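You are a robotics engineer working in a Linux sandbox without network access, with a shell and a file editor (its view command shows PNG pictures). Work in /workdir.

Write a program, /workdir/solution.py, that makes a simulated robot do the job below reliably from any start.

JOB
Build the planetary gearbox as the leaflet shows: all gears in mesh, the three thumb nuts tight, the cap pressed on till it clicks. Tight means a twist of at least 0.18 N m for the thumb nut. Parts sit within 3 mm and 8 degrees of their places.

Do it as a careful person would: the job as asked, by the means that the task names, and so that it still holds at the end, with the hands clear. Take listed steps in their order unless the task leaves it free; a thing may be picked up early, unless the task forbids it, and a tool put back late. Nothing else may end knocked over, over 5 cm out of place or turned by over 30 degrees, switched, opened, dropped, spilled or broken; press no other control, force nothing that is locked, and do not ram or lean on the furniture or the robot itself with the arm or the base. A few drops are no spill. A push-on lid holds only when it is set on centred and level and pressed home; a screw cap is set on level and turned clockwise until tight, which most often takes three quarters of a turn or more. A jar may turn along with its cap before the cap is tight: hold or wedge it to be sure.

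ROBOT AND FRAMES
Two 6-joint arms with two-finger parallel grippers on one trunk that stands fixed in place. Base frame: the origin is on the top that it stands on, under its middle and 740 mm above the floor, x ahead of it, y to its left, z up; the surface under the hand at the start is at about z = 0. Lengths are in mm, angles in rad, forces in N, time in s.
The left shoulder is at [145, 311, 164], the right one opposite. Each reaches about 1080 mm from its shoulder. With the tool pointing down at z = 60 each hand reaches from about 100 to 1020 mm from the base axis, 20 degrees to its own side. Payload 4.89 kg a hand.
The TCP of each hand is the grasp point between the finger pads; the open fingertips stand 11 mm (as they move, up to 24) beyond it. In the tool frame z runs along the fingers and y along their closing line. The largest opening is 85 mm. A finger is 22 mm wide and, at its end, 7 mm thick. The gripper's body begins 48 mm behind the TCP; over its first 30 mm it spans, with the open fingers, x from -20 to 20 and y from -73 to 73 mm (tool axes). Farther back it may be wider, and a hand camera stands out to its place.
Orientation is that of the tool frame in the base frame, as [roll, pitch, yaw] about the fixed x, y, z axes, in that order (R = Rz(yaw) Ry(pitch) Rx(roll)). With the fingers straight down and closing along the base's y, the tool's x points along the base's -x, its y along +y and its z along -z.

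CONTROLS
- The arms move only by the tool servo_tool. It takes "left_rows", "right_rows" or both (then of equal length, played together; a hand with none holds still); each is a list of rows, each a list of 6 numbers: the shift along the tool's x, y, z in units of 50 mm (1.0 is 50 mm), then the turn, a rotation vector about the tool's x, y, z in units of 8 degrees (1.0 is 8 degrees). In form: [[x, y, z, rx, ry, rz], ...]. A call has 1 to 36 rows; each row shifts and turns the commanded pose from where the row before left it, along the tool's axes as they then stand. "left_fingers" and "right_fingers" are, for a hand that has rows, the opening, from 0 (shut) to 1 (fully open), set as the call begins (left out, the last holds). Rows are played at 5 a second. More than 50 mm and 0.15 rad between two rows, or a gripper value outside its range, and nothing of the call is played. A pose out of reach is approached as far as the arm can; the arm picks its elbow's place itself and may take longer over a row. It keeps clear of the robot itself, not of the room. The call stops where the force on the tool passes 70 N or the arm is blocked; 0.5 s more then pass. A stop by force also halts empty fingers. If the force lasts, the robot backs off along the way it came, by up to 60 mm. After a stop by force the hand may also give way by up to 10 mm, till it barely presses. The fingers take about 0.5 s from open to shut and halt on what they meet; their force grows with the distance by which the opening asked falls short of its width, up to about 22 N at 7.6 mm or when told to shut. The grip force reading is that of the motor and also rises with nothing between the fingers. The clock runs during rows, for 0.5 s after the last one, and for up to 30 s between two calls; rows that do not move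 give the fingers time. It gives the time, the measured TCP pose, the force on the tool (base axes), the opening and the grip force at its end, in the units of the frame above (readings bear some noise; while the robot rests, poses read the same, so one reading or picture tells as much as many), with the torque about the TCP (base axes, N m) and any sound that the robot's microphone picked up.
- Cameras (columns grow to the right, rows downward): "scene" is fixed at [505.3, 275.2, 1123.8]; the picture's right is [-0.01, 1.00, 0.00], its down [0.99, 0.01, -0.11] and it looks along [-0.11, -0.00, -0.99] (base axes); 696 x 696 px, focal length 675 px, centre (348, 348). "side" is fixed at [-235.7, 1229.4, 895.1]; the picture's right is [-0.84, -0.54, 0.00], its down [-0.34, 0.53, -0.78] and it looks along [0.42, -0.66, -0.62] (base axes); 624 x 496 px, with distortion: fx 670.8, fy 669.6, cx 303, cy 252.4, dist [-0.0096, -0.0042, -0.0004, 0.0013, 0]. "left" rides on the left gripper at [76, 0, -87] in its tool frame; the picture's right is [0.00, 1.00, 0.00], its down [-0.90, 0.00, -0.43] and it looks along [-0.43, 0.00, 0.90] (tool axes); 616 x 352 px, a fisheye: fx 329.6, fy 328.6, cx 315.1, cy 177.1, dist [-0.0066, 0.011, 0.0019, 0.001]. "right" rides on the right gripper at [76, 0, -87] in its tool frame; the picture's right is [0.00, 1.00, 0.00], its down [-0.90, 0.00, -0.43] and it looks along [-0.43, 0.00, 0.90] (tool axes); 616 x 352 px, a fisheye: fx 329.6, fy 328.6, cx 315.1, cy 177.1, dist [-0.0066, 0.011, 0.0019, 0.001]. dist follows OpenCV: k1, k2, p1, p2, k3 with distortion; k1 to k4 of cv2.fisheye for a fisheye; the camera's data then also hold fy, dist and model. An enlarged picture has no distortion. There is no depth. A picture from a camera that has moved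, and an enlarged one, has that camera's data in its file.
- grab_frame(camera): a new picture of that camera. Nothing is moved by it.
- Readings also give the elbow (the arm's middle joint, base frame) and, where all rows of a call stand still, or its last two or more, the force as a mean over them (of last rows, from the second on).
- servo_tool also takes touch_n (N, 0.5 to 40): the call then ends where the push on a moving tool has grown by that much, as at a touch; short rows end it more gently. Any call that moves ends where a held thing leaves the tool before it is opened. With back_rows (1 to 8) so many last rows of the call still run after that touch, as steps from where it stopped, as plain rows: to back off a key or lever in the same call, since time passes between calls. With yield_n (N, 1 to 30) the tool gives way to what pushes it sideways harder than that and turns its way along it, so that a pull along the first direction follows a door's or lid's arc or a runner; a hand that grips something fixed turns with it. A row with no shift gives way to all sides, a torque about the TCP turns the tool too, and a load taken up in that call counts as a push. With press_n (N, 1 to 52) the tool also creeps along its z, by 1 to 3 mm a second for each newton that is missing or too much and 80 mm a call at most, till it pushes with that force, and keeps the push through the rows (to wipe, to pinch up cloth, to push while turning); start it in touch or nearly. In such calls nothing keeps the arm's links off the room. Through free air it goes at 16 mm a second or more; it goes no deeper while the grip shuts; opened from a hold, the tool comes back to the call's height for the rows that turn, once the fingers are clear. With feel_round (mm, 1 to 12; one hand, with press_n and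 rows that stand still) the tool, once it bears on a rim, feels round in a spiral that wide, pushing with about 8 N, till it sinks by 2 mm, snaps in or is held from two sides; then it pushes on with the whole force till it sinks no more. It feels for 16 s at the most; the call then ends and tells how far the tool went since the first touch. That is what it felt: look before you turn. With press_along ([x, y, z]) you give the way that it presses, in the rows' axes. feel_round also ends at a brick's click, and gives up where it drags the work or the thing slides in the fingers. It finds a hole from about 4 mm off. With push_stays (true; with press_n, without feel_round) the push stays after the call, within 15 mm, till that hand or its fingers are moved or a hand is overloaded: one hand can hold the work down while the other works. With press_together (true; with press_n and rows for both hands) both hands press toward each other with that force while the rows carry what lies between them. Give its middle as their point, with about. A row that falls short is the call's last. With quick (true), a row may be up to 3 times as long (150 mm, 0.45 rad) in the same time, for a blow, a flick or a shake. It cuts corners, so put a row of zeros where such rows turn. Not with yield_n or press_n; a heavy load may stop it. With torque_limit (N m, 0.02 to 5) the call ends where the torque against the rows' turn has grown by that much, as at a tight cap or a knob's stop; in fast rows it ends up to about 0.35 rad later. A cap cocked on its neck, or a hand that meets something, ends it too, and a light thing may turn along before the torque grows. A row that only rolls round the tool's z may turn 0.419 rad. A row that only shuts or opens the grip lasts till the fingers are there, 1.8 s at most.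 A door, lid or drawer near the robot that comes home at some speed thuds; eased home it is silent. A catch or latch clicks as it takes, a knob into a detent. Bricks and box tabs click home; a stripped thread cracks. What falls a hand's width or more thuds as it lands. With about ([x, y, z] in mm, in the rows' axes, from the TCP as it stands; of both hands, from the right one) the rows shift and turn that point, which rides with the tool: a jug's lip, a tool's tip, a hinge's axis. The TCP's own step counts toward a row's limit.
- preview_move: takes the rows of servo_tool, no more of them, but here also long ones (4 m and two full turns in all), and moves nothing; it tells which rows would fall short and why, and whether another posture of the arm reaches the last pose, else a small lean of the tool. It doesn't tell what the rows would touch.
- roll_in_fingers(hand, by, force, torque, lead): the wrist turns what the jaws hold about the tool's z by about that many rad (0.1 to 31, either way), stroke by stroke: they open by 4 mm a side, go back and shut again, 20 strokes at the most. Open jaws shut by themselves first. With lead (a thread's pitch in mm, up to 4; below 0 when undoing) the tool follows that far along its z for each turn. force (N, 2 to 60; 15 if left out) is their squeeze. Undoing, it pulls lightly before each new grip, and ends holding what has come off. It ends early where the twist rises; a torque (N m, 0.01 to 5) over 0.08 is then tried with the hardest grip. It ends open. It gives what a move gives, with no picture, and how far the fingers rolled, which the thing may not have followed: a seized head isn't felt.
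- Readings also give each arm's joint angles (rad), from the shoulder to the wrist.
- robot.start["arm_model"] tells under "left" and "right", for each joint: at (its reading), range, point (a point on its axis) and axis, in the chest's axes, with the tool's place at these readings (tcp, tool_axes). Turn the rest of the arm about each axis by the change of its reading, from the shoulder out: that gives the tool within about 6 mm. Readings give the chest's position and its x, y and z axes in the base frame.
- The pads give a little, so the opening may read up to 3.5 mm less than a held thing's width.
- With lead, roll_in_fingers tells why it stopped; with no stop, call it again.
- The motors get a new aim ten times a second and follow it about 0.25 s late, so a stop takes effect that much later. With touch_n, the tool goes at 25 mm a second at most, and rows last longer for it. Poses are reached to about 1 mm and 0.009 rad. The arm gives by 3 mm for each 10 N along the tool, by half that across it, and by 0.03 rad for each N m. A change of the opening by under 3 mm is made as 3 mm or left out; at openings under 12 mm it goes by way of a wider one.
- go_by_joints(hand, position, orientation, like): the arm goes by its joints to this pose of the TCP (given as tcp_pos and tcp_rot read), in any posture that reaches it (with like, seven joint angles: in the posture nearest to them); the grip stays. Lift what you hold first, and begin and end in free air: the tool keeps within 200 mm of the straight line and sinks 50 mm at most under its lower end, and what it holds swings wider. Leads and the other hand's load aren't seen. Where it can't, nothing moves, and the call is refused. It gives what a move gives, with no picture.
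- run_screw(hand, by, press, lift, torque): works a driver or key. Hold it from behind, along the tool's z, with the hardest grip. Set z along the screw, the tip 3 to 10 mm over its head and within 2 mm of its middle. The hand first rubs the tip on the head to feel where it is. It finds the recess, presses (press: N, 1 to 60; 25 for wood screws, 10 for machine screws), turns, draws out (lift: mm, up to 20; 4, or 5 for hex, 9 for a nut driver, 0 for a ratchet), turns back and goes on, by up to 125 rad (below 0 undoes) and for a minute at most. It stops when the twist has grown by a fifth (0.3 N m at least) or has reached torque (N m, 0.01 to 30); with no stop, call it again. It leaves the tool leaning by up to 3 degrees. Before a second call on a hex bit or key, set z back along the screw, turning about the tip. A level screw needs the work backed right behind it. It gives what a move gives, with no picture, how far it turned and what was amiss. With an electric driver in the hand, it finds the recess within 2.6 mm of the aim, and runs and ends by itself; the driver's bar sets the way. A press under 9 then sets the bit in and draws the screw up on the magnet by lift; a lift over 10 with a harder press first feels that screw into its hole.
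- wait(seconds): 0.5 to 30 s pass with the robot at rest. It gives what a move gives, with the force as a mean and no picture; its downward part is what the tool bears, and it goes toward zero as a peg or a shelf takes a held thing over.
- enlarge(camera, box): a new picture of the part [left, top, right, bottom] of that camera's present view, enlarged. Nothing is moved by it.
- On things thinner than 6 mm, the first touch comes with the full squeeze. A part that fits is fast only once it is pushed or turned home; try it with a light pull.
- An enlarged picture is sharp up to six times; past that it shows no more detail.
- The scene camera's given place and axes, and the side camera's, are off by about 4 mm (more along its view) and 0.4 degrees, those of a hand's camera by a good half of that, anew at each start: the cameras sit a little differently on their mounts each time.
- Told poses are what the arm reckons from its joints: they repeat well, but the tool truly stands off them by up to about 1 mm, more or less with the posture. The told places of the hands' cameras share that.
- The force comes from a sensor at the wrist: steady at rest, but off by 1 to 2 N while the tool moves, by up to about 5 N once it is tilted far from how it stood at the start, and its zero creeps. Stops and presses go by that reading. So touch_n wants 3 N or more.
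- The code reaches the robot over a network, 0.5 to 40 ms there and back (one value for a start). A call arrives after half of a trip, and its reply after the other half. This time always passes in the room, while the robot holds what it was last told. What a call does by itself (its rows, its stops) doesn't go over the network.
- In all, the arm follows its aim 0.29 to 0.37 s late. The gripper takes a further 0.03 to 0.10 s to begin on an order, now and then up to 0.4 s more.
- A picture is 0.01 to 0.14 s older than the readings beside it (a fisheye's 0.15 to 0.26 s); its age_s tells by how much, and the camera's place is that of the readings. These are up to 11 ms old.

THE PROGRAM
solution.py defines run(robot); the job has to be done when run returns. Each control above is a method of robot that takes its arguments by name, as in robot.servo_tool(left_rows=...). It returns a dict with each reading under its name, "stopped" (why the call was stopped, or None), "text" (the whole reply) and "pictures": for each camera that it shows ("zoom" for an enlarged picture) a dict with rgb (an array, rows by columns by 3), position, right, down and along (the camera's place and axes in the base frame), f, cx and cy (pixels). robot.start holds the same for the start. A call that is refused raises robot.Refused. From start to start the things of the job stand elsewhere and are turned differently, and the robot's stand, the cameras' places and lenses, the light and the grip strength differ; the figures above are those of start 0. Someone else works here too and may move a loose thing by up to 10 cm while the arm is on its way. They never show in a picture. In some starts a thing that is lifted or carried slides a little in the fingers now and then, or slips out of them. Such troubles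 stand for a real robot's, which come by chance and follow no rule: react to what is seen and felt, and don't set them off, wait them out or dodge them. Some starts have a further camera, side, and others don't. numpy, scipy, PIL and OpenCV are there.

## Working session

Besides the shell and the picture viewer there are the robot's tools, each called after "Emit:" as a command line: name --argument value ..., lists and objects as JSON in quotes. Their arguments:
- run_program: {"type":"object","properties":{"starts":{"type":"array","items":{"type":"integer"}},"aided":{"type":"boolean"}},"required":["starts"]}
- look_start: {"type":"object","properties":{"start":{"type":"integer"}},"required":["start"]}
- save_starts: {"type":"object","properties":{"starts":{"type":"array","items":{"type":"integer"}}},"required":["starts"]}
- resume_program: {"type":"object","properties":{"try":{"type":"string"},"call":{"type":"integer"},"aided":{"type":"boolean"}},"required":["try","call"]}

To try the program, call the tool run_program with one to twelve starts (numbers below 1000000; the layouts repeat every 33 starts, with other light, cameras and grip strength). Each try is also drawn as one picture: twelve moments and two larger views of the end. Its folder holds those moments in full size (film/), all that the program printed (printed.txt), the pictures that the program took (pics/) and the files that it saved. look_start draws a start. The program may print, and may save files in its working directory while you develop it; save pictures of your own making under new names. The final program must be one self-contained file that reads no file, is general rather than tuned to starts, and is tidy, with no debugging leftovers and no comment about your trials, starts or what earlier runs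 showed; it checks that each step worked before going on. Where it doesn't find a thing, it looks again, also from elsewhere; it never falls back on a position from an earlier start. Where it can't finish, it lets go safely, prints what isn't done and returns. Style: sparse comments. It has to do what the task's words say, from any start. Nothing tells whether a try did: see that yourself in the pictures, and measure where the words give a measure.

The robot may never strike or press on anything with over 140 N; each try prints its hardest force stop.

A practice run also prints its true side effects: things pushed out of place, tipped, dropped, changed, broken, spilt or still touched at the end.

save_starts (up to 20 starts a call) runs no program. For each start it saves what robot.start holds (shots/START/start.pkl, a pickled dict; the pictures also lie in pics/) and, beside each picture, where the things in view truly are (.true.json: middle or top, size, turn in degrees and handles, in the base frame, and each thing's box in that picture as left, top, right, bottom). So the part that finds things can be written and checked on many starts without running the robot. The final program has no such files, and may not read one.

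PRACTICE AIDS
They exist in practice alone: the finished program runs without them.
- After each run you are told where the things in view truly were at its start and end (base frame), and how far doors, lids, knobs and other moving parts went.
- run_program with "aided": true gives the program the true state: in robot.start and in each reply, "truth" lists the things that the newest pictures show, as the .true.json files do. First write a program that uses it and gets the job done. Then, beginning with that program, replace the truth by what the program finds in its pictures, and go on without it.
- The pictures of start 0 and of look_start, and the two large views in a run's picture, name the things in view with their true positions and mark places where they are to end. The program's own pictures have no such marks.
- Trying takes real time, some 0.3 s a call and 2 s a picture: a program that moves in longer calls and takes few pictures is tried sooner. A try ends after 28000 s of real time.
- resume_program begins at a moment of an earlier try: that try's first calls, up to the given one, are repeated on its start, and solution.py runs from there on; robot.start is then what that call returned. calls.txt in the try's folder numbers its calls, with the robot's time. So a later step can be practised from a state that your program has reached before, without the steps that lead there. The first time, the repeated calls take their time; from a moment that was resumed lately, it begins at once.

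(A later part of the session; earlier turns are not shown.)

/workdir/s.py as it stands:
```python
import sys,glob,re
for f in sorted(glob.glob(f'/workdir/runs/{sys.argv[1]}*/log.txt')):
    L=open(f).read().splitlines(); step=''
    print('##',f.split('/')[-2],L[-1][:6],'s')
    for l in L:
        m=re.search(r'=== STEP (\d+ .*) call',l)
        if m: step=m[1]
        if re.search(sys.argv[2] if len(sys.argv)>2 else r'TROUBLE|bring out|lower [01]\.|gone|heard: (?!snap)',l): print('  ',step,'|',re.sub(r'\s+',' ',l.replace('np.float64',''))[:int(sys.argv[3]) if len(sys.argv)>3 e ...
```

Emit:
run_program --starts '[6,21,22,24,28,25,13,14,15,16,17,18]'

```text
start 6: the program ran to its end; ended at 1233 s after 647 calls; force stops 0; side effects: none; picture: runs/018_start6/film.png
truly, at the start (base frame, mm): gearbox base middle [312.0, -97.0, 54.0], turned 94.0 degrees; ring gear middle [143.0, 33.0, 12.0], turned -3.0 degrees; ring gear middle [620.0, 226.0, 12.0], turned -97.0 degrees; output carrier middle [396.0, -296.0, 24.0], turned 176.0 degrees; middle carrier middle [404.0, -579.0, 20.0], turned 107.0 degrees; planet gear middle [173.0, -104.0, 9.0], turned -119.0 degrees; planet gear middle [364.0, -381.0, 9.0], turned 8.0 degrees; planet gear middle [225.0, -230.0, 9.0], turned -138.0 degrees; planet gear middle [445.0, -414.0, 9.0], turned 92.0 degrees; planet gear middle [297.0, -390.0, 9.0], turned -60.0 degrees; planet gear middle [540.0, -453.0, 9.0], turned -118.0 degrees; sun gear middle [302.0, -272.0, 28.0], turned 112.0 degrees; gearbox lid middle [354.0, 93.0, 8.0], turned -43.0 degrees; ball bearing middle [244.0, 280.0, 4.0], turned -161.0 degrees; ball bearing middle [265.0, 221.0, 4.0], turned -95.0 degrees; gearbox crank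 middle [471.0, -358.0, 16.0], turned -175.0 degrees
truly, at the end (base frame, mm): gearbox base middle [314.0, -98.0, 54.0], turned 88.0 degrees; ring gear middle [322.0, -92.0, 59.0], turned -31.0 degrees; ring gear middle [312.0, -97.0, 83.0], turned 89.0 degrees; output carrier middle [327.0, -98.0, 45.0], turned 89.0 degrees; middle carrier middle [326.0, -98.0, 72.0], turned 90.0 degrees; planet gear middle [304.0, -72.0, 61.0], turned -17.0 degrees; planet gear middle [349.0, -99.0, 61.0], turned 164.0 degrees; planet gear middle [304.0, -124.0, 85.0], turned -109.0 degrees; planet gear middle [303.0, -123.0, 61.0], turned -47.0 degrees; planet gear middle [349.0, -98.0, 85.0], turned -79.0 degrees; planet gear middle [304.0, -72.0, 85.0], turned 131.0 degrees; sun gear middle [319.0, -98.0, 104.0], turned 155.0 degrees; gearbox lid middle [312.0, -97.0, 102.0], turned 89.0 degrees; ball bearing middle [319.0, -97.0, 109.0], turned 94.0 degrees; ball bearing middle [319.0, -98.0, 43.0], turned -37.0 degrees; gearbox crank middle [317.0, -81.0, 128.0], turned 97.0 degrees

start 21: the program ran to its end; ended at 1093 s after 630 calls; force stops 0; side effects: none; picture: runs/018_start21/film.png
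truly, at the start (base frame, mm): gearbox base middle [323.0, 220.0, 54.0], turned 169.0 degrees; ring gear middle [292.0, 385.0, 12.0], turned -90.0 degrees; ring gear middle [234.0, 548.0, 12.0], turned -92.0 degrees; output carrier middle [479.0, 44.0, 24.0], turned -13.0 degrees; middle carrier middle [133.0, 189.0, 20.0], turned 126.0 degrees; planet gear middle [237.0, -237.0, 9.0], turned -85.0 degrees; planet gear middle [574.0, -34.0, 9.0], turned -29.0 degrees; planet gear middle [327.0, -147.0, 9.0], turned 106.0 degrees; planet gear middle [505.0, 125.0, 9.0], turned -84.0 degrees; planet gear middle [166.0, 52.0, 9.0], turned 135.0 degrees; planet gear middle [120.0, -182.0, 9.0], turned -141.0 degrees; sun gear middle [89.0, 71.0, 28.0], turned -86.0 degrees; gearbox lid middle [461.0, 409.0, 8.0], turned -34.0 degrees; ball bearing middle [470.0, 549.0, 4.0], turned -38.0 degrees; ball bearing middle [557.0, 574.0, 4.0], turned 148.0 degrees; gearbox crank middle [423.0, -170.0, 16.0], turned 99.0 degrees
truly, at the end (base frame, mm): gearbox base middle [204.0, 62.0, 61.0], turned 131.0 degrees; ring gear middle [207.0, 72.0, 65.0], turned 10.0 degrees; ring gear middle [209.0, 74.0, 89.0], turned 11.0 degrees; output carrier middle [208.0, 57.0, 51.0], turned 12.0 degrees; middle carrier middle [214.0, 72.0, 78.0], turned 135.0 degrees; planet gear middle [218.0, 38.0, 93.0], turned -11.0 degrees; planet gear middle [181.0, 75.0, 93.0], turned -164.0 degrees; planet gear middle [231.0, 88.0, 88.0], turned -72.0 degrees; planet gear middle [214.0, 36.0, 69.0], turned 55.0 degrees; planet gear middle [180.0, 75.0, 69.0], turned 82.0 degrees; planet gear middle [230.0, 86.0, 64.0], turned 53.0 degrees; sun gear middle [212.0, 69.0, 110.0], turned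 -33.0 degrees; gearbox lid middle [211.0, 76.0, 108.0], turned 10.0 degrees; ball bearing middle [207.0, 64.0, 50.0], turned 50.0 degrees; ball bearing middle [212.0, 69.0, 115.0], turned -89.0 degrees; gearbox crank middle [423.0, -170.0, 16.0], turned 99.0 degrees
Stopped because the gearbox is not where it was. Not fitted: nut, nut, nut, crank, cap

start 22: the program ran to its end; ended at 1410 s after 708 calls; force stops 0; side effects: none; picture: runs/018_start22/film.png
truly, at the start (base frame, mm): gearbox base middle [254.0, 73.0, 54.0], turned 89.0 degrees; ring gear middle [161.0, 234.0, 12.0], turned -175.0 degrees; ring gear middle [272.0, 416.0, 12.0], turned -123.0 degrees; output carrier middle [327.0, -171.0, 24.0], turned 170.0 degrees; middle carrier middle [277.0, -337.0, 20.0], turned 33.0 degrees; planet gear middle [161.0, -292.0, 9.0], turned -159.0 degrees; planet gear middle [116.0, 41.0, 9.0], turned -5.0 degrees; planet gear middle [193.0, -169.0, 9.0], turned -41.0 degrees; planet gear middle [23.0, -181.0, 9.0], turned -20.0 degrees; planet gear middle [406.0, -98.0, 9.0], turned 38.0 degrees; planet gear middle [161.0, -43.0, 9.0], turned -69.0 degrees; sun gear middle [262.0, -233.0, 28.0], turned -47.0 degrees; gearbox lid middle [403.0, 241.0, 8.0], turned -180.0 degrees; ball bearing middle [507.0, 416.0, 4.0], turned 93.0 degrees; ball bearing middle [435.0, 422.0, 4.0], turned 59.0 degrees; gearbox crank middle [478.0, -237.0, 16.0], turned -96.0 degrees
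truly, at the end (base frame, mm): gearbox base middle [252.0, 70.0, 54.0], turned 82.0 degrees; ring gear middle [260.0, 64.0, 59.0], turned -158.0 degrees; ring gear middle [260.0, 63.0, 83.0], turned -157.0 degrees; output carrier middle [265.0, 69.0, 45.0], turned 82.0 degrees; middle carrier middle [255.0, 76.0, 72.0], turned -158.0 degrees; planet gear middle [287.0, 65.0, 85.0], turned -21.0 degrees; planet gear middle [246.0, 97.0, 61.0], turned -114.0 degrees; planet gear middle [239.0, 46.0, 61.0], turned 126.0 degrees; planet gear middle [246.0, 97.0, 85.0], turned 70.0 degrees; planet gear middle [239.0, 46.0, 85.0], turned -142.0 degrees; planet gear middle [287.0, 66.0, 61.0], turned 68.0 degrees; sun gear middle [258.0, 70.0, 104.0], turned -101.0 degrees; gearbox lid middle [262.0, 75.0, 102.0], turned -38.0 degrees; ball bearing middle [258.0, 70.0, 109.0], turned 160.0 degrees; ball bearing middle [258.0, 70.0, 43.0], turned 157.0 degrees; gearbox crank middle [262.0, 86.0, 128.0], turned 77.0 degrees

start 24: the program ran to its end; ended at 1351 s after 697 calls; force stops 0; side effects: none; picture: runs/018_start24/film.png
truly, at the start (base frame, mm): gearbox base middle [185.0, -49.0, 54.0], turned 161.0 degrees; ring gear middle [245.0, 144.0, 12.0], turned -84.0 degrees; ring gear middle [224.0, 316.0, 12.0], turned 44.0 degrees; output carrier middle [367.0, -88.0, 24.0], turned -178.0 degrees; middle carrier middle [234.0, -432.0, 20.0], turned -111.0 degrees; planet gear middle [400.0, -432.0, 9.0], turned -42.0 degrees; planet gear middle [142.0, -195.0, 9.0], turned -126.0 degrees; planet gear middle [416.0, -337.0, 9.0], turned -100.0 degrees; planet gear middle [443.0, -240.0, 9.0], turned -80.0 degrees; planet gear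 middle [514.0, -412.0, 9.0], turned 109.0 degrees; planet gear middle [244.0, -243.0, 9.0], turned 103.0 degrees; sun gear middle [468.0, -157.0, 28.0], turned -131.0 degrees; gearbox lid middle [409.0, 219.0, 8.0], turned -103.0 degrees; ball bearing middle [483.0, 16.0, 4.0], turned -174.0 degrees; ball bearing middle [578.0, 350.0, 4.0], turned -83.0 degrees; gearbox crank middle [450.0, -53.0, 16.0], turned 66.0 degrees
truly, at the end (base frame, mm): gearbox base middle [183.0, -28.0, 54.0], turned 127.0 degrees; ring gear middle [193.0, -27.0, 59.0], turned -113.0 degrees; ring gear middle [193.0, -27.0, 83.0], turned -113.0 degrees; output carrier middle [188.0, -31.0, 45.0], turned 8.0 degrees; middle carrier middle [188.0, -31.0, 72.0], turned 8.0 degrees; planet gear middle [191.0, -53.0, 61.0], turned -159.0 degrees; planet gear middle [159.0, -13.0, 85.0], turned -6.0 degrees; planet gear middle [211.0, -6.0, 61.0], turned 80.0 degrees; planet gear middle [159.0, -13.0, 61.0], turned 54.0 degrees; planet gear middle [211.0, -6.0, 85.0], turned 110.0 degrees; planet gear middle [191.0, -53.0, 85.0], turned 172.0 degrees; sun gear middle [187.0, -24.0, 104.0], turned 69.0 degrees; gearbox lid middle [186.0, -18.0, 102.0], turned 7.0 degrees; ball bearing middle [187.0, -24.0, 43.0], turned 43.0 degrees; ball bearing middle [187.0, -24.0, 109.0], turned 0.0 degrees; gearbox crank middle [177.0, -11.0, 128.0], turned 130.0 degrees

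start 28: the program ran to its end; ended at 1226 s after 641 calls; force stops 0; side effects: none; picture: runs/018_start28/film.png
truly, at the start (base frame, mm): gearbox base middle [192.0, -32.0, 54.0], turned 171.0 degrees; ring gear middle [260.0, 133.0, 12.0], turned -89.0 degrees; ring gear middle [194.0, 283.0, 12.0], turned -178.0 degrees; output carrier middle [369.0, -281.0, 24.0], turned -96.0 degrees; middle carrier middle [32.0, -279.0, 20.0], turned -52.0 degrees; planet gear middle [337.0, 21.0, 9.0], turned -117.0 degrees; planet gear middle [422.0, -90.0, 9.0], turned 158.0 degrees; planet gear middle [230.0, -184.0, 9.0], turned -66.0 degrees; planet gear middle [504.0, -294.0, 9.0], turned 91.0 degrees; planet gear middle [130.0, -171.0, 9.0], turned 70.0 degrees; planet gear middle [231.0, -382.0, 9.0], turned -112.0 degrees; sun gear middle [205.0, -319.0, 28.0], turned -30.0 degrees; gearbox lid middle [434.0, 182.0, 8.0], turned -32.0 degrees; ball bearing middle [576.0, 323.0, 4.0], turned 129.0 degrees; ball bearing middle [295.0, 238.0, 4.0], turned -132.0 degrees; gearbox crank middle [486.0, -216.0, 16.0], turned -104.0 degrees
truly, at the end (base frame, mm): gearbox base middle [191.0, -33.0, 54.0], turned 168.0 degrees; ring gear middle [191.0, -34.0, 59.0], turned 167.0 degrees; ring gear middle [191.0, -34.0, 83.0], turned 167.0 degrees; output carrier middle [185.0, -30.0, 45.0], turned -73.0 degrees; middle carrier middle [185.0, -30.0, 72.0], turned -73.0 degrees; planet gear middle [199.0, 2.0, 85.0], turned 123.0 degrees; planet gear middle [164.0, -36.0, 85.0], turned -57.0 degrees; planet gear middle [199.0, 1.0, 61.0], turned 123.0 degrees; planet gear middle [164.0, -36.0, 61.0], turned 93.0 degrees; planet gear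 middle [214.0, -48.0, 61.0], turned 3.0 degrees; planet gear middle [214.0, -48.0, 85.0], turned 3.0 degrees; sun gear middle [192.0, -27.0, 104.0], turned -132.0 degrees; gearbox lid middle [199.0, -26.0, 102.0], turned -73.0 degrees; ball bearing middle [192.0, -27.0, 109.0], turned 76.0 degrees; ball bearing middle [192.0, -28.0, 43.0], turned -11.0 degrees; gearbox crank middle [175.0, -24.0, 128.0], turned 168.0 degrees
Stopped because a cap cannot be taken where it lies. Not fitted: cap

start 25: the program ran to its end; ended at 1219 s after 650 calls; force stops 0; side effects: none; picture: runs/018_start25/film.png
truly, at the start (base frame, mm): gearbox base middle [311.0, 288.0, 54.0], turned -79.0 degrees; ring gear middle [261.0, 473.0, 12.0], turned -91.0 degrees; ring gear middle [306.0, 663.0, 12.0], turned -43.0 degrees; output carrier middle [81.0, 179.0, 24.0], turned 32.0 degrees; middle carrier middle [329.0, 7.0, 20.0], turned -69.0 degrees; planet gear middle [411.0, 73.0, 9.0], turned 164.0 degrees; planet gear middle [172.0, 193.0, 9.0], turned -13.0 degrees; planet gear middle [284.0, 119.0, 9.0], turned -145.0 degrees; planet gear middle [493.0, 221.0, 9.0], turned -162.0 degrees; planet gear middle [445.0, 278.0, 9.0], turned -13.0 degrees; planet gear middle [272.0, -92.0, 9.0], turned -128.0 degrees; sun gear middle [231.0, -6.0, 28.0], turned 142.0 degrees; gearbox lid middle [417.0, 501.0, 8.0], turned -20.0 degrees; ball bearing middle [442.0, 643.0, 4.0], turned 110.0 degrees; ball bearing middle [517.0, 695.0, 4.0], turned 33.0 degrees; gearbox crank middle [116.0, 83.0, 16.0], turned -118.0 degrees
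truly, at the end (base frame, mm): gearbox base middle [308.0, 288.0, 54.0], turned -84.0 degrees; ring gear middle [299.0, 293.0, 83.0], turned 36.0 degrees; ring gear middle [309.0, 288.0, 59.0], turned -84.0 degrees; output carrier middle [306.0, 294.0, 45.0], turned 155.0 degrees; middle carrier middle [307.0, 281.0, 72.0], turned 35.0 degrees; planet gear middle [273.0, 284.0, 85.0], turned -35.0 degrees; planet gear middle [315.0, 314.0, 85.0], turned -156.0 degrees; planet gear middle [273.0, 284.0, 61.0], turned -159.0 degrees; planet gear middle [315.0, 314.0, 61.0], turned 111.0 degrees; planet gear middle [320.0, 263.0, 61.0], turned 82.0 degrees; planet gear middle [320.0, 262.0, 85.0], turned -36.0 degrees; sun gear middle [303.0, 287.0, 104.0], turned 91.0 degrees; gearbox lid middle [300.0, 281.0, 102.0], turned 156.0 degrees; ball bearing middle [303.0, 287.0, 43.0], turned 177.0 degrees; ball bearing middle [303.0, 287.0, 109.0], turned 84.0 degrees; gearbox crank middle [303.0, 271.0, 128.0], turned -89.0 degrees

start 13: the program ran to its end; ended at 1297 s after 663 calls; force stops 0; side effects: none; picture: runs/018_start13/film.png
truly, at the start (base frame, mm): gearbox base middle [323.0, 46.0, 54.0], turned -91.0 degrees; ring gear middle [161.0, 275.0, 12.0], turned 1.0 degrees; ring gear middle [282.0, 420.0, 12.0], turned -1.0 degrees; output carrier middle [482.0, 60.0, 24.0], turned 144.0 degrees; middle carrier middle [359.0, -290.0, 20.0], turned -147.0 degrees; planet gear middle [104.0, 107.0, 9.0], turned -10.0 degrees; planet gear middle [116.0, -48.0, 9.0], turned 173.0 degrees; planet gear middle [510.0, -163.0, 9.0], turned 31.0 degrees; planet gear middle [183.0, 79.0, 9.0], turned 162.0 degrees; planet gear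 middle [123.0, -217.0, 9.0], turned 74.0 degrees; planet gear middle [185.0, 4.0, 9.0], turned 0.0 degrees; sun gear middle [452.0, -99.0, 28.0], turned -26.0 degrees; gearbox lid middle [464.0, 283.0, 8.0], turned -52.0 degrees; ball bearing middle [519.0, 411.0, 4.0], turned -3.0 degrees; ball bearing middle [473.0, 460.0, 4.0], turned 41.0 degrees; gearbox crank middle [514.0, -279.0, 16.0], turned 104.0 degrees
truly, at the end (base frame, mm): gearbox base middle [303.0, 42.0, 54.0], turned -110.0 degrees; ring gear middle [297.0, 51.0, 59.0], turned 10.0 degrees; ring gear middle [293.0, 40.0, 83.0], turned 130.0 degrees; output carrier middle [300.0, 37.0, 45.0], turned 10.0 degrees; middle carrier middle [291.0, 47.0, 72.0], turned -109.0 degrees; planet gear middle [304.0, 15.0, 61.0], turned 55.0 degrees; planet gear middle [270.0, 54.0, 85.0], turned 23.0 degrees; planet gear middle [304.0, 15.0, 85.0], turned 82.0 degrees; planet gear middle [321.0, 64.0, 61.0], turned -4.0 degrees; planet gear middle [321.0, 64.0, 85.0], turned 82.0 degrees; planet gear middle [270.0, 55.0, 61.0], turned -35.0 degrees; sun gear middle [299.0, 45.0, 104.0], turned 137.0 degrees; gearbox lid middle [305.0, 42.0, 102.0], turned -110.0 degrees; ball bearing middle [298.0, 44.0, 43.0], turned 34.0 degrees; ball bearing middle [299.0, 45.0, 109.0], turned 79.0 degrees; gearbox crank middle [296.0, 29.0, 128.0], turned -100.0 degrees

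start 14: the program ran to its end; ended at 917 s after 516 calls; force stops 0; side effects: none; picture: runs/018_start14/film.png
truly, at the start (base frame, mm): gearbox base middle [390.0, 19.0, 54.0], turned 152.0 degrees; ring gear middle [188.0, 137.0, 12.0], turned -155.0 degrees; ring gear middle [193.0, 302.0, 12.0], turned 89.0 degrees; output carrier middle [597.0, -298.0, 24.0], turned 78.0 degrees; middle carrier middle [268.0, -256.0, 20.0], turned 5.0 degrees; planet gear middle [94.0, -90.0, 9.0], turned 130.0 degrees; planet gear middle [460.0, -200.0, 9.0], turned 80.0 degrees; planet gear middle [133.0, -202.0, 9.0], turned -132.0 degrees; planet gear middle [125.0, -21.0, 9.0], turned -171.0 degrees; planet gear middle [345.0, -373.0, 9.0], turned -36.0 degrees; planet gear middle [371.0, -262.0, 9.0], turned 42.0 degrees; sun gear middle [247.0, -132.0, 28.0], turned 83.0 degrees; gearbox lid middle [448.0, 256.0, 8.0], turned -44.0 degrees; ball bearing middle [312.0, 191.0, 4.0], turned -161.0 degrees; ball bearing middle [293.0, 388.0, 4.0], turned 156.0 degrees; gearbox crank middle [545.0, -404.0, 16.0], turned 40.0 degrees
truly, at the end (base frame, mm): gearbox base middle [413.0, -46.0, 54.0], turned 66.0 degrees; ring gear middle [412.0, -46.0, 59.0], turned 66.0 degrees; ring gear middle [424.0, -44.0, 83.0], turned -54.0 degrees; output carrier middle [418.0, -41.0, 45.0], turned -174.0 degrees; middle carrier middle [425.0, -52.0, 72.0], turned 65.0 degrees; planet gear middle [446.0, -61.0, 61.0], turned 82.0 degrees; planet gear middle [394.0, -66.0, 85.0], turned 83.0 degrees; planet gear middle [445.0, -61.0, 85.0], turned 175.0 degrees; planet gear middle [416.0, -20.0, 85.0], turned 86.0 degrees; planet gear middle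 [394.0, -66.0, 61.0], turned -39.0 degrees; planet gear middle [415.0, -19.0, 61.0], turned -66.0 degrees; sun gear middle [418.0, -49.0, 104.0], turned -59.0 degrees; gearbox lid middle [424.0, -45.0, 102.0], turned -54.0 degrees; ball bearing middle [418.0, -49.0, 43.0], turned 55.0 degrees; ball bearing middle [418.0, -49.0, 109.0], turned 87.0 degrees; gearbox crank middle [545.0, -404.0, 16.0], turned 40.0 degrees
Stopped because the gearbox is not where it was. Not fitted: nut, nut, nut, crank, cap

start 15: the program ran to its end; ended at 1430 s after 808 calls; force stops 0; side effects: lp rook was pushed out of place; picture: runs/018_start15/film.png
truly, at the start (base frame, mm): gearbox base middle [278.0, 145.0, 54.0], turned -88.0 degrees; ring gear middle [223.0, 304.0, 12.0], turned -89.0 degrees; ring gear middle [263.0, 471.0, 12.0], turned -158.0 degrees; output carrier middle [215.0, -257.0, 24.0], turned -95.0 degrees; middle carrier middle [418.0, -285.0, 20.0], turned 72.0 degrees; planet gear middle [425.0, 204.0, 9.0], turned 69.0 degrees; planet gear middle [397.0, 28.0, 9.0], turned 125.0 degrees; planet gear middle [108.0, 152.0, 9.0], turned -89.0 degrees; planet gear middle [127.0, -42.0, 9.0], turned -107.0 degrees; planet gear middle [60.0, 91.0, 9.0], turned -158.0 degrees; planet gear middle [497.0, -82.0, 9.0], turned 40.0 degrees; sun gear middle [119.0, -186.0, 28.0], turned 2.0 degrees; gearbox lid middle [396.0, 306.0, 8.0], turned 87.0 degrees; ball bearing middle [442.0, 427.0, 4.0], turned -116.0 degrees; ball bearing middle [488.0, 512.0, 4.0], turned 99.0 degrees; gearbox crank middle [248.0, 6.0, 16.0], turned 94.0 degrees
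truly, at the end (base frame, mm): gearbox base middle [227.0, 200.0, 54.0], turned 51.0 degrees; ring gear middle [237.0, 199.0, 59.0], turned -69.0 degrees; ring gear middle [225.0, 201.0, 83.0], turned 51.0 degrees; output carrier middle [232.0, 205.0, 45.0], turned 172.0 degrees; middle carrier middle [224.0, 194.0, 72.0], turned -67.0 degrees; planet gear middle [203.0, 186.0, 61.0], turned 67.0 degrees; planet gear middle [234.0, 227.0, 85.0], turned -178.0 degrees; planet gear middle [254.0, 179.0, 61.0], turned -145.0 degrees; planet gear middle [255.0, 179.0, 85.0], turned -149.0 degrees; planet gear middle [235.0, 227.0, 61.0], turned 34.0 degrees; planet gear middle [203.0, 185.0, 85.0], turned -149.0 degrees; sun gear middle [231.0, 197.0, 104.0], turned 30.0 degrees; gearbox lid middle [226.0, 201.0, 102.0], turned 51.0 degrees; ball bearing middle [231.0, 197.0, 43.0], turned -63.0 degrees; ball bearing middle [231.0, 197.0, 109.0], turned 176.0 degrees; gearbox crank middle [248.0, 6.0, 16.0], turned 94.0 degrees
Stopped because a nut was not found. Not fitted: nut, nut, crank, cap

start 16: the program ran to its end; ended at 1323 s after 684 calls; force stops 0; side effects: none; picture: runs/018_start16/film.png
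truly, at the start (base frame, mm): gearbox base middle [300.0, -9.0, 54.0], turned -97.0 degrees; ring gear middle [104.0, 125.0, 12.0], turned -82.0 degrees; ring gear middle [237.0, 330.0, 12.0], turned 57.0 degrees; output carrier middle [448.0, 82.0, 24.0], turned -13.0 degrees; middle carrier middle [336.0, -274.0, 20.0], turned -133.0 degrees; planet gear middle [508.0, -12.0, 9.0], turned -18.0 degrees; planet gear middle [224.0, -427.0, 9.0], turned 156.0 degrees; planet gear middle [135.0, 0.0, 9.0], turned -93.0 degrees; planet gear middle [459.0, -447.0, 9.0], turned -131.0 degrees; planet gear middle [423.0, -337.0, 9.0], turned 74.0 degrees; planet gear middle [489.0, -201.0, 9.0], turned -115.0 degrees; sun gear middle [213.0, -147.0, 28.0], turned -159.0 degrees; gearbox lid middle [583.0, 296.0, 8.0], turned -178.0 degrees; ball bearing middle [413.0, 366.0, 4.0], turned -93.0 degrees; ball bearing middle [325.0, 192.0, 4.0], turned -36.0 degrees; gearbox crank middle [32.0, -235.0, 16.0], turned 52.0 degrees
truly, at the end (base frame, mm): gearbox base middle [299.0, 5.0, 54.0], turned -109.0 degrees; ring gear middle [293.0, 13.0, 59.0], turned 11.0 degrees; ring gear middle [293.0, 13.0, 83.0], turned 11.0 degrees; output carrier middle [300.0, 11.0, 45.0], turned 131.0 degrees; middle carrier middle [296.0, -1.0, 72.0], turned 13.0 degrees; planet gear middle [316.0, 27.0, 85.0], turned -156.0 degrees; planet gear middle [266.0, 16.0, 85.0], turned -66.0 degrees; planet gear middle [317.0, 26.0, 61.0], turned -94.0 degrees; planet gear middle [266.0, 16.0, 61.0], turned 175.0 degrees; planet gear middle [300.0, -23.0, 61.0], turned 147.0 degrees; planet gear middle [301.0, -22.0, 85.0], turned -5.0 degrees; sun gear middle [294.0, 7.0, 104.0],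 turned -103.0 degrees; gearbox lid middle [301.0, 5.0, 102.0], turned -109.0 degrees; ball bearing middle [294.0, 7.0, 109.0], turned 141.0 degrees; ball bearing middle [294.0, 6.0, 43.0], turned -174.0 degrees; gearbox crank middle [291.0, -9.0, 128.0], turned -103.0 degrees

start 17: the program ran to its end; ended at 1220 s after 634 calls; force stops 2, the hardest at 70 N; side effects: none; picture: runs/018_start17/film.png
truly, at the start (base frame, mm): gearbox base middle [205.0, 98.0, 54.0], turned -92.0 degrees; ring gear middle [197.0, 256.0, 12.0], turned -92.0 degrees; ring gear middle [272.0, 458.0, 12.0], turned 72.0 degrees; output carrier middle [358.0, 127.0, 24.0], turned 24.0 degrees; middle carrier middle [477.0, -242.0, 20.0], turned 9.0 degrees; planet gear middle [82.0, -123.0, 9.0], turned -108.0 degrees; planet gear middle [292.0, -118.0, 9.0], turned 95.0 degrees; planet gear middle [331.0, 46.0, 9.0], turned -126.0 degrees; planet gear middle [505.0, -34.0, 9.0], turned 104.0 degrees; planet gear middle [499.0, -111.0, 9.0], turned 83.0 degrees; planet gear middle [416.0, -155.0, 9.0], turned -79.0 degrees; sun gear middle [387.0, -310.0, 28.0], turned 118.0 degrees; gearbox lid middle [461.0, 279.0, 8.0], turned -20.0 degrees; ball bearing middle [471.0, 428.0, 4.0], turned -170.0 degrees; ball bearing middle [400.0, 528.0, 4.0], turned 143.0 degrees; gearbox crank middle [195.0, -231.0, 16.0], turned 26.0 degrees
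truly, at the end (base frame, mm): gearbox base middle [415.0, 271.0, 54.0], turned -109.0 degrees; ring gear middle [417.0, 271.0, 83.0], turned -109.0 degrees; ring gear middle [406.0, 269.0, 59.0], turned 131.0 degrees; output carrier middle [412.0, 266.0, 45.0], turned 10.0 degrees; middle carrier middle [404.0, 276.0, 72.0], turned -113.0 degrees; planet gear middle [382.0, 283.0, 61.0], turned 29.0 degrees; planet gear middle [416.0, 243.0, 61.0], turned -32.0 degrees; planet gear middle [434.0, 292.0, 61.0], turned 58.0 degrees; planet gear middle [434.0, 290.0, 85.0], turned -87.0 degrees; planet gear middle [383.0, 284.0, 85.0], turned -176.0 degrees; planet gear middle [414.0, 243.0, 85.0], turned -26.0 degrees; sun gear middle [411.0, 273.0, 104.0], turned -34.0 degrees; gearbox lid middle [417.0, 271.0, 102.0], turned -109.0 degrees; ball bearing middle [410.0, 273.0, 43.0], turned 141.0 degrees; ball bearing middle [411.0, 273.0, 109.0], turned 113.0 degrees; gearbox crank middle [195.0, -231.0, 16.0], turned 26.0 degrees
Stopped because the left arm did not get there: stopped in row 36 (left hand): the force on the tool passed its limit at 70 N (the readings are from after the stop); the commanded pose is now the measured one. Not fitted: nut, nut, crank, cap

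start 18: the program ran to its end; ended at 603 s after 306 calls; force stops 0; side effects: none; picture: runs/018_start18/film.png
truly, at the start (base frame, mm): gearbox base middle [342.0, 190.0, 54.0], turned -66.0 degrees; ring gear middle [231.0, 384.0, 12.0], turned -92.0 degrees; ring gear middle [198.0, 563.0, 12.0], turned -1.0 degrees; output carrier middle [305.0, 11.0, 24.0], turned -28.0 degrees; middle carrier middle [500.0, -183.0, 20.0], turned 91.0 degrees; planet gear middle [170.0, 129.0, 9.0], turned -172.0 degrees; planet gear middle [85.0, -202.0, 9.0], turned -145.0 degrees; planet gear middle [95.0, -118.0, 9.0], turned 98.0 degrees; planet gear middle [509.0, -87.0, 9.0], turned 105.0 degrees; planet gear middle [161.0, -47.0, 9.0], turned -13.0 degrees; planet gear middle [509.0, -8.0, 9.0], turned -54.0 degrees; sun gear middle [134.0, 50.0, 28.0], turned 94.0 degrees; gearbox lid middle [396.0, 398.0, 8.0], turned -20.0 degrees; ball bearing middle [396.0, 606.0, 4.0], turned 131.0 degrees; ball bearing middle [563.0, 581.0, 4.0], turned -121.0 degrees; gearbox crank middle [270.0, -179.0, 16.0], turned -158.0 degrees
truly, at the end (base frame, mm): gearbox base middle [342.0, 190.0, 54.0], turned -66.0 degrees; ring gear middle [336.0, 181.0, 59.0], turned 173.0 degrees; ring gear middle [147.0, -69.0, 12.0], turned 30.0 degrees; output carrier middle [344.0, 183.0, 45.0], turned 54.0 degrees; middle carrier middle [331.0, 184.0, 72.0], turned -65.0 degrees; planet gear middle [310.0, 176.0, 61.0], turned -171.0 degrees; planet gear middle [85.0, -202.0, 9.0], turned -145.0 degrees; planet gear middle [341.0, 217.0, 61.0], turned 159.0 degrees; planet gear middle [509.0, -87.0, 9.0], turned 105.0 degrees; planet gear middle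 [362.0, 170.0, 61.0], turned -83.0 degrees; planet gear middle [509.0, -8.0, 9.0], turned -54.0 degrees; sun gear middle [134.0, 50.0, 28.0], turned 94.0 degrees; gearbox lid middle [396.0, 398.0, 8.0], turned -20.0 degrees; ball bearing middle [337.0, 188.0, 43.0], turned 80.0 degrees; ball bearing middle [563.0, 581.0, 4.0], turned -121.0 degrees; gearbox crank middle [270.0, -179.0, 16.0], turned -158.0 degrees
Stopped because the left arm has no clear way. Not fitted: ring, planet, planet, planet, sun, lid, bearing, nut, nut, nut, crank, cap
```

```bash
cd /workdir && python3 s.py 018 'TROUBLE|bring out|leant|passed its|heard: (?!snap)' 110 | awk '{k=$0; gsub(/[0-9]+ TROUBLE/,"",k); if(k==p){n++}else{if(n)print "      x"n; n=0; print}; p=k}' | head -120
```

```text
## 018_start13  3232  s
   0 bearing |  256 bring out bearing left 0.25 [ 8. -13.86 0. ]
   13 bearing |  1474 bring out bearing left 0.33 [30.91 -8.28 0. ]
   17 crank |  3001 TROUBLE the crank is not where it was seen
## 018_start14  2162  s
   14 nut |  2034 TROUBLE the gearbox is not where it was
      x11
## 018_start15  3441  s
   13 bearing |  1416 bring out bearing left 0.3 [ 27.71 -16. 0. ]
   14 nut |  1623 TROUBLE the nut is not where it was seen
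   15 nut |  2551 TROUBLE the gearbox is not where it was
   15 nut |  2563 TROUBLE the nut is not where it was seen
   15 nut |  2603 TROUBLE the nut has been moved
   15 nut |  2643 TROUBLE the nut could not be lifted: stopped in row 8 (left hand): the held thing left the tool; the com
   15 nut |  2726 TROUBLE the gearbox is not where it was
   15 nut |  2785 TROUBLE the left arm did not get there: stopped in row 11 (left hand): the held thing left the tool; the
   15 nut |  2999 play right 11 {} [ 232.2 -768.5 421.5] err [72.2 21.5 1.5] F [-0.5 -0.5 -0.4] w 85.1 stopped in row 8 (r
   15 nut |  2999 TROUBLE the right arm did not get there: stopped in row 8 (right hand): the arm was blocked (upper arm o
   15 nut |  3015 play right 25 {'right_fingers': 1.0} [ 304.4 -188.7 344.1] err [ 0.02 -0.18 -0.9 ] F [-0.8 -0.1 0.6] w 8
   15 nut |  3174 play right 11 {} [ 160.3 -789.7 419.3] err [ 0.3 0.3 -0.7] F [-0.2 -0.9 -0.2] w 85.1 the right upper arm
   15 nut |  3226 play left 35 {} [128.1 110.4 421.4] err [-1.9 0.4 1.4] F [0. 0. 0.1] w 85.1 the right upper arm leant on
   15 nut |  3249 play right 35 {} [ 129.7 -110.4 419.3] err [-0.3 -0.4 -0.7] F [ 0.1 -0.7 0.2] w 85.1 the right upper arm
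## 018_start16  3166  s
   12 lid |  1336 bring out lid left 0.2 [ -0. -16. 0.]
   14 nut |  1647 play right 36 {} [ 241.7 -103.5 138. ] err [-112.22 -88.15 -42.65] F [-0.2 0.3 0. ] w 0.0 stopped in row
   14 nut |  1647 TROUBLE the right arm did not get there: stopped in row 16 (right hand): the held thing left the tool; t
   16 nut |  2554 play right 36 {} [ 428.8 -236.1 135.8] err [ 143.74 -161.69 -35.79] F [0.7 0.4 0.1] w 0.0 stopped in row
   16 nut |  2554 TROUBLE the right arm did not get there: stopped in row 20 (right hand): the held thing left the tool; t
## 018_start17  3837  s
   0 bearing |  274 TROUBLE the left arm has no clear way
      x1
   13 bearing |  1442 bring out bearing left 0.74 [32. -0. 0.]
   14 nut |  1986 TROUBLE the nut is not where it was put
   14 nut |  2027 TROUBLE the nut has been moved
   15 nut |  2512 TROUBLE the gearbox is not where it was
   15 nut |  2525 TROUBLE the nut has been moved
   15 nut |  2637 TROUBLE the gearbox is not where it was
   15 nut |  2682 TROUBLE the nut does not sit in the fingers as it did
   15 nut |  2715 play left 10 {} [356.2 242.2 125. ] err [-18.46 -7.8 18.32] F [-0.6 0.2 -6.7] w 24.8 stopped in row 9 (l
   15 nut |  2715 TROUBLE the left arm did not get there: stopped in row 9 (left hand): the force on the tool passed its l
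   15 nut |  2940 TROUBLE the left arm did not get there: None
   15 nut |  3009 TROUBLE the nut does not sit in the fingers as it did
   15 nut |  3152 TROUBLE the left arm did not get there: None
      x1
   15 nut |  3408 TROUBLE the gearbox is not where it was
      x1
   15 nut |  3726 play left 36 {} [383.6 323.3 129.9] err [ -6.23 -12.31 26.43] F [ 2.7 0.4 -3.8] w 25.7 stopped in row 36
   15 nut |  3726 TROUBLE the left arm did not get there: stopped in row 36 (left hand): the force on the tool passed its 
   15 nut |  3813 TROUBLE the left arm did not get there: stopped in row 27 (left hand): the held thing left the tool; the
## 018_start18  1307  s
   0 bearing |  274 bring out bearing left 0.95 [48. -0. 0.]
   2 ring |  508 TROUBLE the ring is not where it was seen
   7 ring |  1063 bring out ring left 0.07 [-8. 13.86 0. ]
   7 ring |  1095 TROUBLE the ring could not be lifted: stopped in row 7 (left hand): the held thing left the tool; the co
   7 ring |  1145 TROUBLE the left arm has no clear way
      x43
## 018_start21  3073  s
   0 bearing |  278 bring out bearing left 0.3 [32. -0. 0.]
   13 bearing |  1406 bring out bearing left 0.63 [ 41.57 -24. 0. ]
   13 bearing |  1494 play left 29 {} [356.9 332.3 155.7] err [ 33.44 107.46 -42.67] F [-0.8 0.3 0. ] w 0.0 stopped in row 15 
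   13 bearing |  1494 TROUBLE the left arm did not get there: stopped in row 15 (left hand): the held thing left the tool; the
   14 nut |  2002 TROUBLE the gearbox is not where it was
   14 nut |  2016 TROUBLE the nut has been moved
   14 nut |  2202 TROUBLE the gearbox is not where it was
      x1
   14 nut |  2397 TROUBLE the left arm did not get there: stopped in row 19 (left hand): the held thing left the tool; the
   14 nut |  2487 TROUBLE the left arm did not get there: None
   14 nut |  2575 TROUBLE the gearbox is not where it was
      x1
   14 nut |  2656 TROUBLE the nut has been moved
   14 nut |  2699 TROUBLE the nut is not where it was seen
   14 nut |  2768 TROUBLE the nut has been moved
   14 nut |  2899 TROUBLE the gearbox is not where it was
   14 nut |  2999 TROUBLE the left arm did not get there: None
## 018_start22  3186  s
   0 bearing |  292 bring out bearing left 0.22 [16. -0. 0.]
   1 output carrier |  453 bring out output carrier right 0.3 [32. -0. 0.]
   9 planet |  1226 play right 19 {} [ -39.3 -879.8 391. ] err [-1.58 -0.07 1. ] F [-0.5 0.2 -0.2] w 22.8 the right upper ar
   9 planet |  1238 play left 36 {'left_fingers': 0.3411764705882353} [ 214.5 -205.5 144. ] err [-0.37 0.12 0.15] F [ 1. -0.
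   9 planet |  1242 play left 14 {'left_fingers': 0.3411764705882353} [ 161.6 -293.6 99.6] err [ 0.1 -0.19 0.74] F [1.6 0.4 
   9 planet |  1253 play left 15 {'touch_n': 6} [ 160.5 -292.3 51.8] err [-0.24 -0.36 0.05] F [ 0.3 -0.2 0.1] w 28.9 the rig
   9 planet |  1259 play left 7 {'touch_n': 6} [ 160.8 -291.5 35.4] err [0.16 0.28 0.26] F [ 1. -0.3 0.5] w 28.9 the right u
   9 planet |  1262 play left 4 {'left_fingers': 0.0} [ 160.8 -291.5 35. ] err [ 0.14 0.25 -0.17] F [ 0.6 -0.4 2. ] w 15.6 t
   9 planet |  1266 play left 9 {} [ 160.5 -291.9 110. ] err [-0.18 -0.18 -0.15] F [ 1. -0.2 -0.7] w 15.6 the right upper ar
   9 planet |  1281 play left 30 {} [287.2 72.5 168.6] err [-0.55 0.36 0.05] F [ 0.5 -0.3 -0.4] w 15.6 the right upper arm l
   9 planet |  1293 play left 4 {} [287.4 72.8 133.7] err [-0.98 0.54 -0.2 ] F [ 0.5 -0.4 0.3] w 15.6 the right upper arm le
   9 planet |  1304 play left 11 {'touch_n': 9} [287.6 72.4 113. ] err [-0.78 0.14 0.3 ] F [0.5 0.2 0.5] w 15.6 the right up
   9 planet |  1308 play left 4 {'left_fingers': 0.2647058823529412} [287.6 72.4 113. ] err [-0.68 0.12 0.26] F [0.4 0.1 0.5
   9 planet |  1311 play left 7 {} [288.2 72.5 162.8] err [0.01 0.2 0.03] F [ 0.5 0.2 -0.2] w 22.8 the right upper arm leant
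   10 planet |  1329 play left 33 {'left_fingers': 0.3411764705882353} [ 25.5 -177.2 99.6] err [ 0.3 -0.15 0.74] F [1.4 0.3 0
   10 planet |  1341 play left 15 {'touch_n': 6} [ 23.5 -181.1 51.1] err [ 0.35 -0.41 -0.68] F [ 0.7 -0.2 -0.1] w 28.9 the ri
   10 planet |  1347 play left 7 {'touch_n': 6} [ 23.2 -181.2 34.3] err [-0.12 -0.55 -0.7 ] F [ 1.2 -0.7 -0.4] w 28.9 the rig
   10 planet |  1350 play left 4 {'left_fingers': 0.0} [ 23.2 -181.1 34.4] err [-0.1 -0.38 -0.52] F [ 1.2 -0.3 -0.1] w 16.0 t
   10 planet |  1354 play left 9 {} [ 23.4 -181.4 109.7] err [ 0.11 -0.63 -0.15] F [ 0.9 -0.7 -1.2] w 16.0 the right upper ar
   10 planet |  1366 play left 21 {} [244.5 98.3 166.8] err [ 0.66 -0.17 -1. ] F [ 0.4 -0.5 -0.3] w 16.0 the right upper arm 
   10 planet |  1377 play left 4 {} [243.7 98.2 132.6] err [-0.06 -0.58 -0.29] F [ 0.9 -0.5 -0.3] w 16.0 the right upper arm 
   10 planet |  1384 play left 11 {'touch_n': 9} [244.3 98.3 112.1] err [ 0.54 -0.48 0.41] F [ 0.9 -0.4 -0.1] w 16.0 the righ
   10 planet |  1386 play left 4 {'left_fingers': 0.2647058823529412} [244.3 98.2 112.1] err [ 0.48 -0.52 0.36] F [ 0.6 -0.8 
   10 planet |  1391 play left 8 {} [243.9 98.9 161.9] err [0.02 0.24 0.11] F [ 0.8 -0.3 -0.9] w 22.8 the right upper arm lea
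   11 sun |  1410 play right 36 {'right_fingers': 0.28941176470588237} [ 260.6 -234.7 205.9] err [-0.99 -0.54 0.35] F [-0.
   13 bearing |  1613 bring out bearing left 0.34 [ 16. -27.71 0. ]
   15 nut |  2159 TROUBLE the nut is not where it was seen
   16 nut |  2514 bring out nut left 0.4 [-6.12 14.78 0. ]
## 018_start24  3476  s
   13 bearing |  1509 bring out bearing left 0.33 [32. -0. 0.]
   15 nut |  2609 TROUBLE the gearbox is not where it was
   18 cap |  3367 TROUBLE the cap is not where it was seen
## 018_start25  2947  s
   0 bearing |  291 bring out bearing left 0.58 [46.36 12.42 -0. ]
   0 bearing |  293 TROUBLE the left arm has no clear way
   0 bearing |  294 bring out bearing left 1.0 [ 41.57 -24. 0. ]
   7 ring |  873 TROUBLE the right arm has no clear way
   13 bearing |  1418 bring out bearing left 1.7 [ 46.36 -12.42 0. ]
## 018_start28  3079  s
   13 bearing |  1533 bring out bearing left 0.33 [ 27.71 -16. 0. ]
   18 cap |  3079 bring out cap right 1206.53 [-41.57 -24. 0. ]
## 018_start6  2970  s
   8 planet |  969 TROUBLE the planet is not where it was seen
   18 cap |  2765 bring out cap left 0.39 [-15.45 4.14 0. ]
```

```bash
cd /workdir && awk '/STEP 14/,/TROUBLE/' runs/018_start14/log.txt | sed 's/np.float64//g; s/  */ /g' | cut -c1-210 | tail -n +12 | head -60
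```

```text
 1599 hold 169 nut 0.8 0.8 [ 0.05 -0.08 0. 0.04 0.21 0.04] [ 0.06 -0.09 -0.01 0.08 0.24 0.06]
 1599 travel right [364.96 -28.26 180.87] yaw -80.43 extra 0.0 51
 1608 play right 36 {} [380.3 -82.8 164.3] err [ 0.39 0.7 -1.58] F [ 0.1 -0.6 0.6] w 25.6 
 1613 play right 17 {} [365. -27.8 179.3] err [ 0.04 0.46 -1.57] F [ 0.2 -0.6 0.3] w 25.6 
 1616 hold 170 nut 0.89 0.89 [ 0.04 -0. -0.09 0.01 0.04 0.02] [ 0.08 -0. -0.14 0.02 0.09 0.01]
 1618 gearbox 171 0.78 [393.18 24.52 1.06] 151.87 moved [-0.18 -0.19 0.16]
 1620 play right 4 {} [365.2 -27.8 144.4] err [ 0.38 0.64 -1.54] F [0.5 0.3 0.9] w 25.6 
 1624 play right 4 {'touch_n': 9} [364.9 -28.6 137.4] err [ 0.08 -0.16 -0.64] F [-0.7 -2.5 1.6] w 25.6 
 1624 lower 0 left [ 0.08 -0.16 -1.44]
 1628 play right 7 {'touch_n': 4} [364.9 -28.7 137.4] err [ 0.08 -0.26 6.06] F [ 0.1 -0.2 0.9] w 25.6 stopped in row 4 (right hand): the force on the tool changed by as much as was asked; the commanded pose now
 1628 nut on [ 0.08 -0.26 6.06]
 1628 range -90.0 225.0
 1638 play right 11 {'torque_limit': 0.3} [365. -28.7 136.8] err [ 0.16 -0.21 0.95] F [-1.3 -4.3 4.4] w 25.6 
 1638 stroke 3.93 [0.03 0.06 0.02]
 1640 play right 3 {'right_fingers': 0.38705882352941173} [365.2 -27.6 135.8] err [ 0.36 0.89 -1.05] F [ 0.1 -0.3 1.2] w 33.1 
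 1643 play right 15 {} [365. -27.8 136.3] err [ 0.16 0.69 -0.55] F [-0.2 0.1 0.3] w 33.1 
 1646 play right 2 {'right_fingers': 0.0} [364.9 -28.1 136.3] err [ 0.04 0.3 -0.48] F [-1. -1.8 0.5] w 25.6 
 1658 play right 15 {'torque_limit': 0.3} [364.7 -28.1 135.4] err [-0.14 0.39 0.42] F [ 0.2 -0.6 3.7] w 25.6 
 1658 stroke 9.42 [0.06 0.05 0.03]
 1659 play right 3 {'right_fingers': 0.38705882352941173} [364.7 -28.4 135.2] err [-0.14 0.09 -0.78] F [0. 0. 0.8] w 33.1 
 1662 play right 15 {} [364.9 -28.2 135.1] err [ 0.06 0.29 -0.88] F [0. 0.1 0.5] w 33.1 
 1666 play right 2 {'right_fingers': 0.0} [364.9 -28.5 135.1] err [ 0.06 -0.05 -0.77] F [ 0.2 -1.4 0.8] w 25.6 
 1677 play right 15 {'torque_limit': 0.3} [364.6 -28.6 134.3] err [-0.24 -0.11 0.2 ] F [ 0.1 -0.9 3.1] w 25.6 
 1677 stroke 14.92 [0.08 0.04 0.01]
 1679 play right 3 {'right_fingers': 0.38705882352941173} [364.5 -28.7 133.8] err [-0.34 -0.21 -1.3 ] F [ 0.2 -0.4 0.4] w 33.1 
 1681 play right 15 {} [364.8 -28.7 134.3] err [-0.04 -0.21 -0.8 ] F [ 0. -0.1 0.9] w 33.1 
 1684 play right 2 {'right_fingers': 0.0} [364.8 -28.6 134.4] err [-0.03 -0.08 -0.6 ] F [-0.1 0.8 1.3] w 25.6 
 1696 play right 15 {'torque_limit': 0.3} [364.8 -28.5 133.7] err [-0.04 -0.01 0.47] F [-0.7 -0.5 3.8] w 25.6 
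 1696 stroke 20.42 [ 0.06 -0.01 0.02]
 1697 play right 3 {'right_fingers': 0.38705882352941173} [364.6 -28.3 132.6] err [-0.24 0.19 -1.63] F [-0.2 0. 0.8] w 33.1 
 1700 play right 15 {} [364.7 -28.4 133.2] err [-0.14 0.09 -1.03] F [-0.1 -0.4 0.9] w 33.1 
 1703 play right 2 {'right_fingers': 0.0} [364.8 -28.5 133.3] err [-0.02 -0.02 -0.8 ] F [ 0.5 -1.5 1.7] w 25.6 
 1716 play right 15 {'torque_limit': 0.3} [364.7 -28.7 132.4] err [-0.14 -0.2 0.05] F [-0.8 -1.2 6.1] w 25.6 
 1716 stroke 25.92 [0.02 0.06 0.01]
 1718 play right 3 {'right_fingers': 0.38705882352941173} [364.6 -28.6 132. ] err [-0.24 -0.11 -1.35] F [ 0.3 -0.3 0.8] w 33.1 
 1722 play right 15 {} [364.5 -28.6 132.5] err [-0.34 -0.11 -0.85] F [ 0.6 -0.1 0.5] w 33.1 
 1725 play right 2 {'right_fingers': 0.0} [364.7 -28.8 132.6] err [-0.1 -0.29 -0.64] F [ 0.8 -0.9 0.8] w 25.6 
 1740 play right 15 {'torque_limit': 0.3} [364.8 -28.6 131.6] err [-0.04 -0.1 0.12] F [-1.7 -1.7 5.7] w 25.6 
 1740 stroke 31.42 [ 0.03 -0.08 0.01]
 1742 play right 3 {'right_fingers': 0.38705882352941173} [364.7 -28.5 130.5] err [-0.14 -0. -1.98] F [-0.1 0. 0.7] w 33.1 
 1745 play right 15 {} [365.2 -28.6 130.9] err [ 0.36 -0.1 -1.58] F [ 0.4 -0.2 0.7] w 33.1 
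 1750 play right 2 {'right_fingers': 0.0} [365.1 -28.6 131.2] err [ 0.22 -0.09 -1.08] F [ 0.2 -0.6 0.9] w 25.6 
 1759 play right 5 {'torque_limit': 0.3} [364.4 -29.3 130.8] err [-0.44 -0.8 -0.43] F [-2.1 -3.9 4.5] w 25.6 
 1759 stroke 32.99 [0.02 0.04 0.01]
 1762 play right 3 {'right_fingers': 0.38705882352941173} [364.7 -28.1 130.9] err [-0.14 0.4 -1.33] F [-0.1 -0.2 0.9] w 33.1 
 1764 play right 5 {} [364.8 -28.1 130.7] err [-0.04 0.4 -1.53] F [-0.3 -0.4 0.4] w 33.1 
 1769 play right 2 {'right_fingers': 0.0} [364.8 -28.5 130.9] err [-0.03 -0.05 -1.13] F [-0.3 -0.3 0.8] w 25.6 
 1820 play right 36 {'torque_limit': 0.3} [364.3 -28.4 130.1] err [-0.54 0.1 1.54] F [-4.7 -1.4 7.1] w 25.6 
 1842 play right 11 {'torque_limit': 0.3} [364.8 -28.4 129.9] err [-0.04 0.1 1.55] F [-0.8 -0.4 4.2] w 25.6 
 1842 stroke 38.48 [-0.01 0. 0.2 ]
 1846 play right 3 {'right_fingers': 0.38705882352941173} [364.6 -28.5 131.4] err [-0.24 -0. 0.05] F [0.1 0. 0.8] w 33.1 
 1850 play right 15 {} [364.5 -28.5 131. ] err [-0.34 -0. -0.35] F [-0.3 0.3 0.6] w 33.1 
 1854 play right 2 {'right_fingers': 0.0} [364.5 -28.8 131.1] err [-0.3 -0.3 -0.21] F [ 0.1 -1.6 0.5] w 25.6 
 1917 play right 36 {'torque_limit': 0.3} [365.6 -27.4 128.1] err [0.76 1.1 0.42] F [2.7 3.3 1. ] w 25.2 
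 1948 play right 11 {'torque_limit': 0.3} [365.7 -27.6 127.1] err [ 0.86 0.9 -0.38] F [1. 2.2 0.9] w 25.2 
 1948 stroke 43.98 [-0.02 -0.09 0.25]
 1953 play right 3 {'right_fingers': 0.38705882352941173} [365.4 -29.1 131.3] err [ 0.56 -0.6 0.82] F [0.2 0.6 0.9] w 32.8 
 1965 play right 15 {} [364.6 -28.6 131. ] err [-0.24 -0.1 0.52] F [0.3 0.2 0.8] w 32.8 
 1971 play right 2 {'right_fingers': 0.0} [364.2 -26.3 132.1] err [-0.61 2.21 1.56] F [-2.5 6.6 3. ] w 25.2 
 1977 play right 36 {'torque_limit': 0.3} [364.3 -25.4 130.9] err [-0.54 3.1 4.09] F [0.1 0.6 1.3] w 25.2 stopped in row 3 (right hand): the torque grew by the amount asked; the commanded pose is now the measur
```

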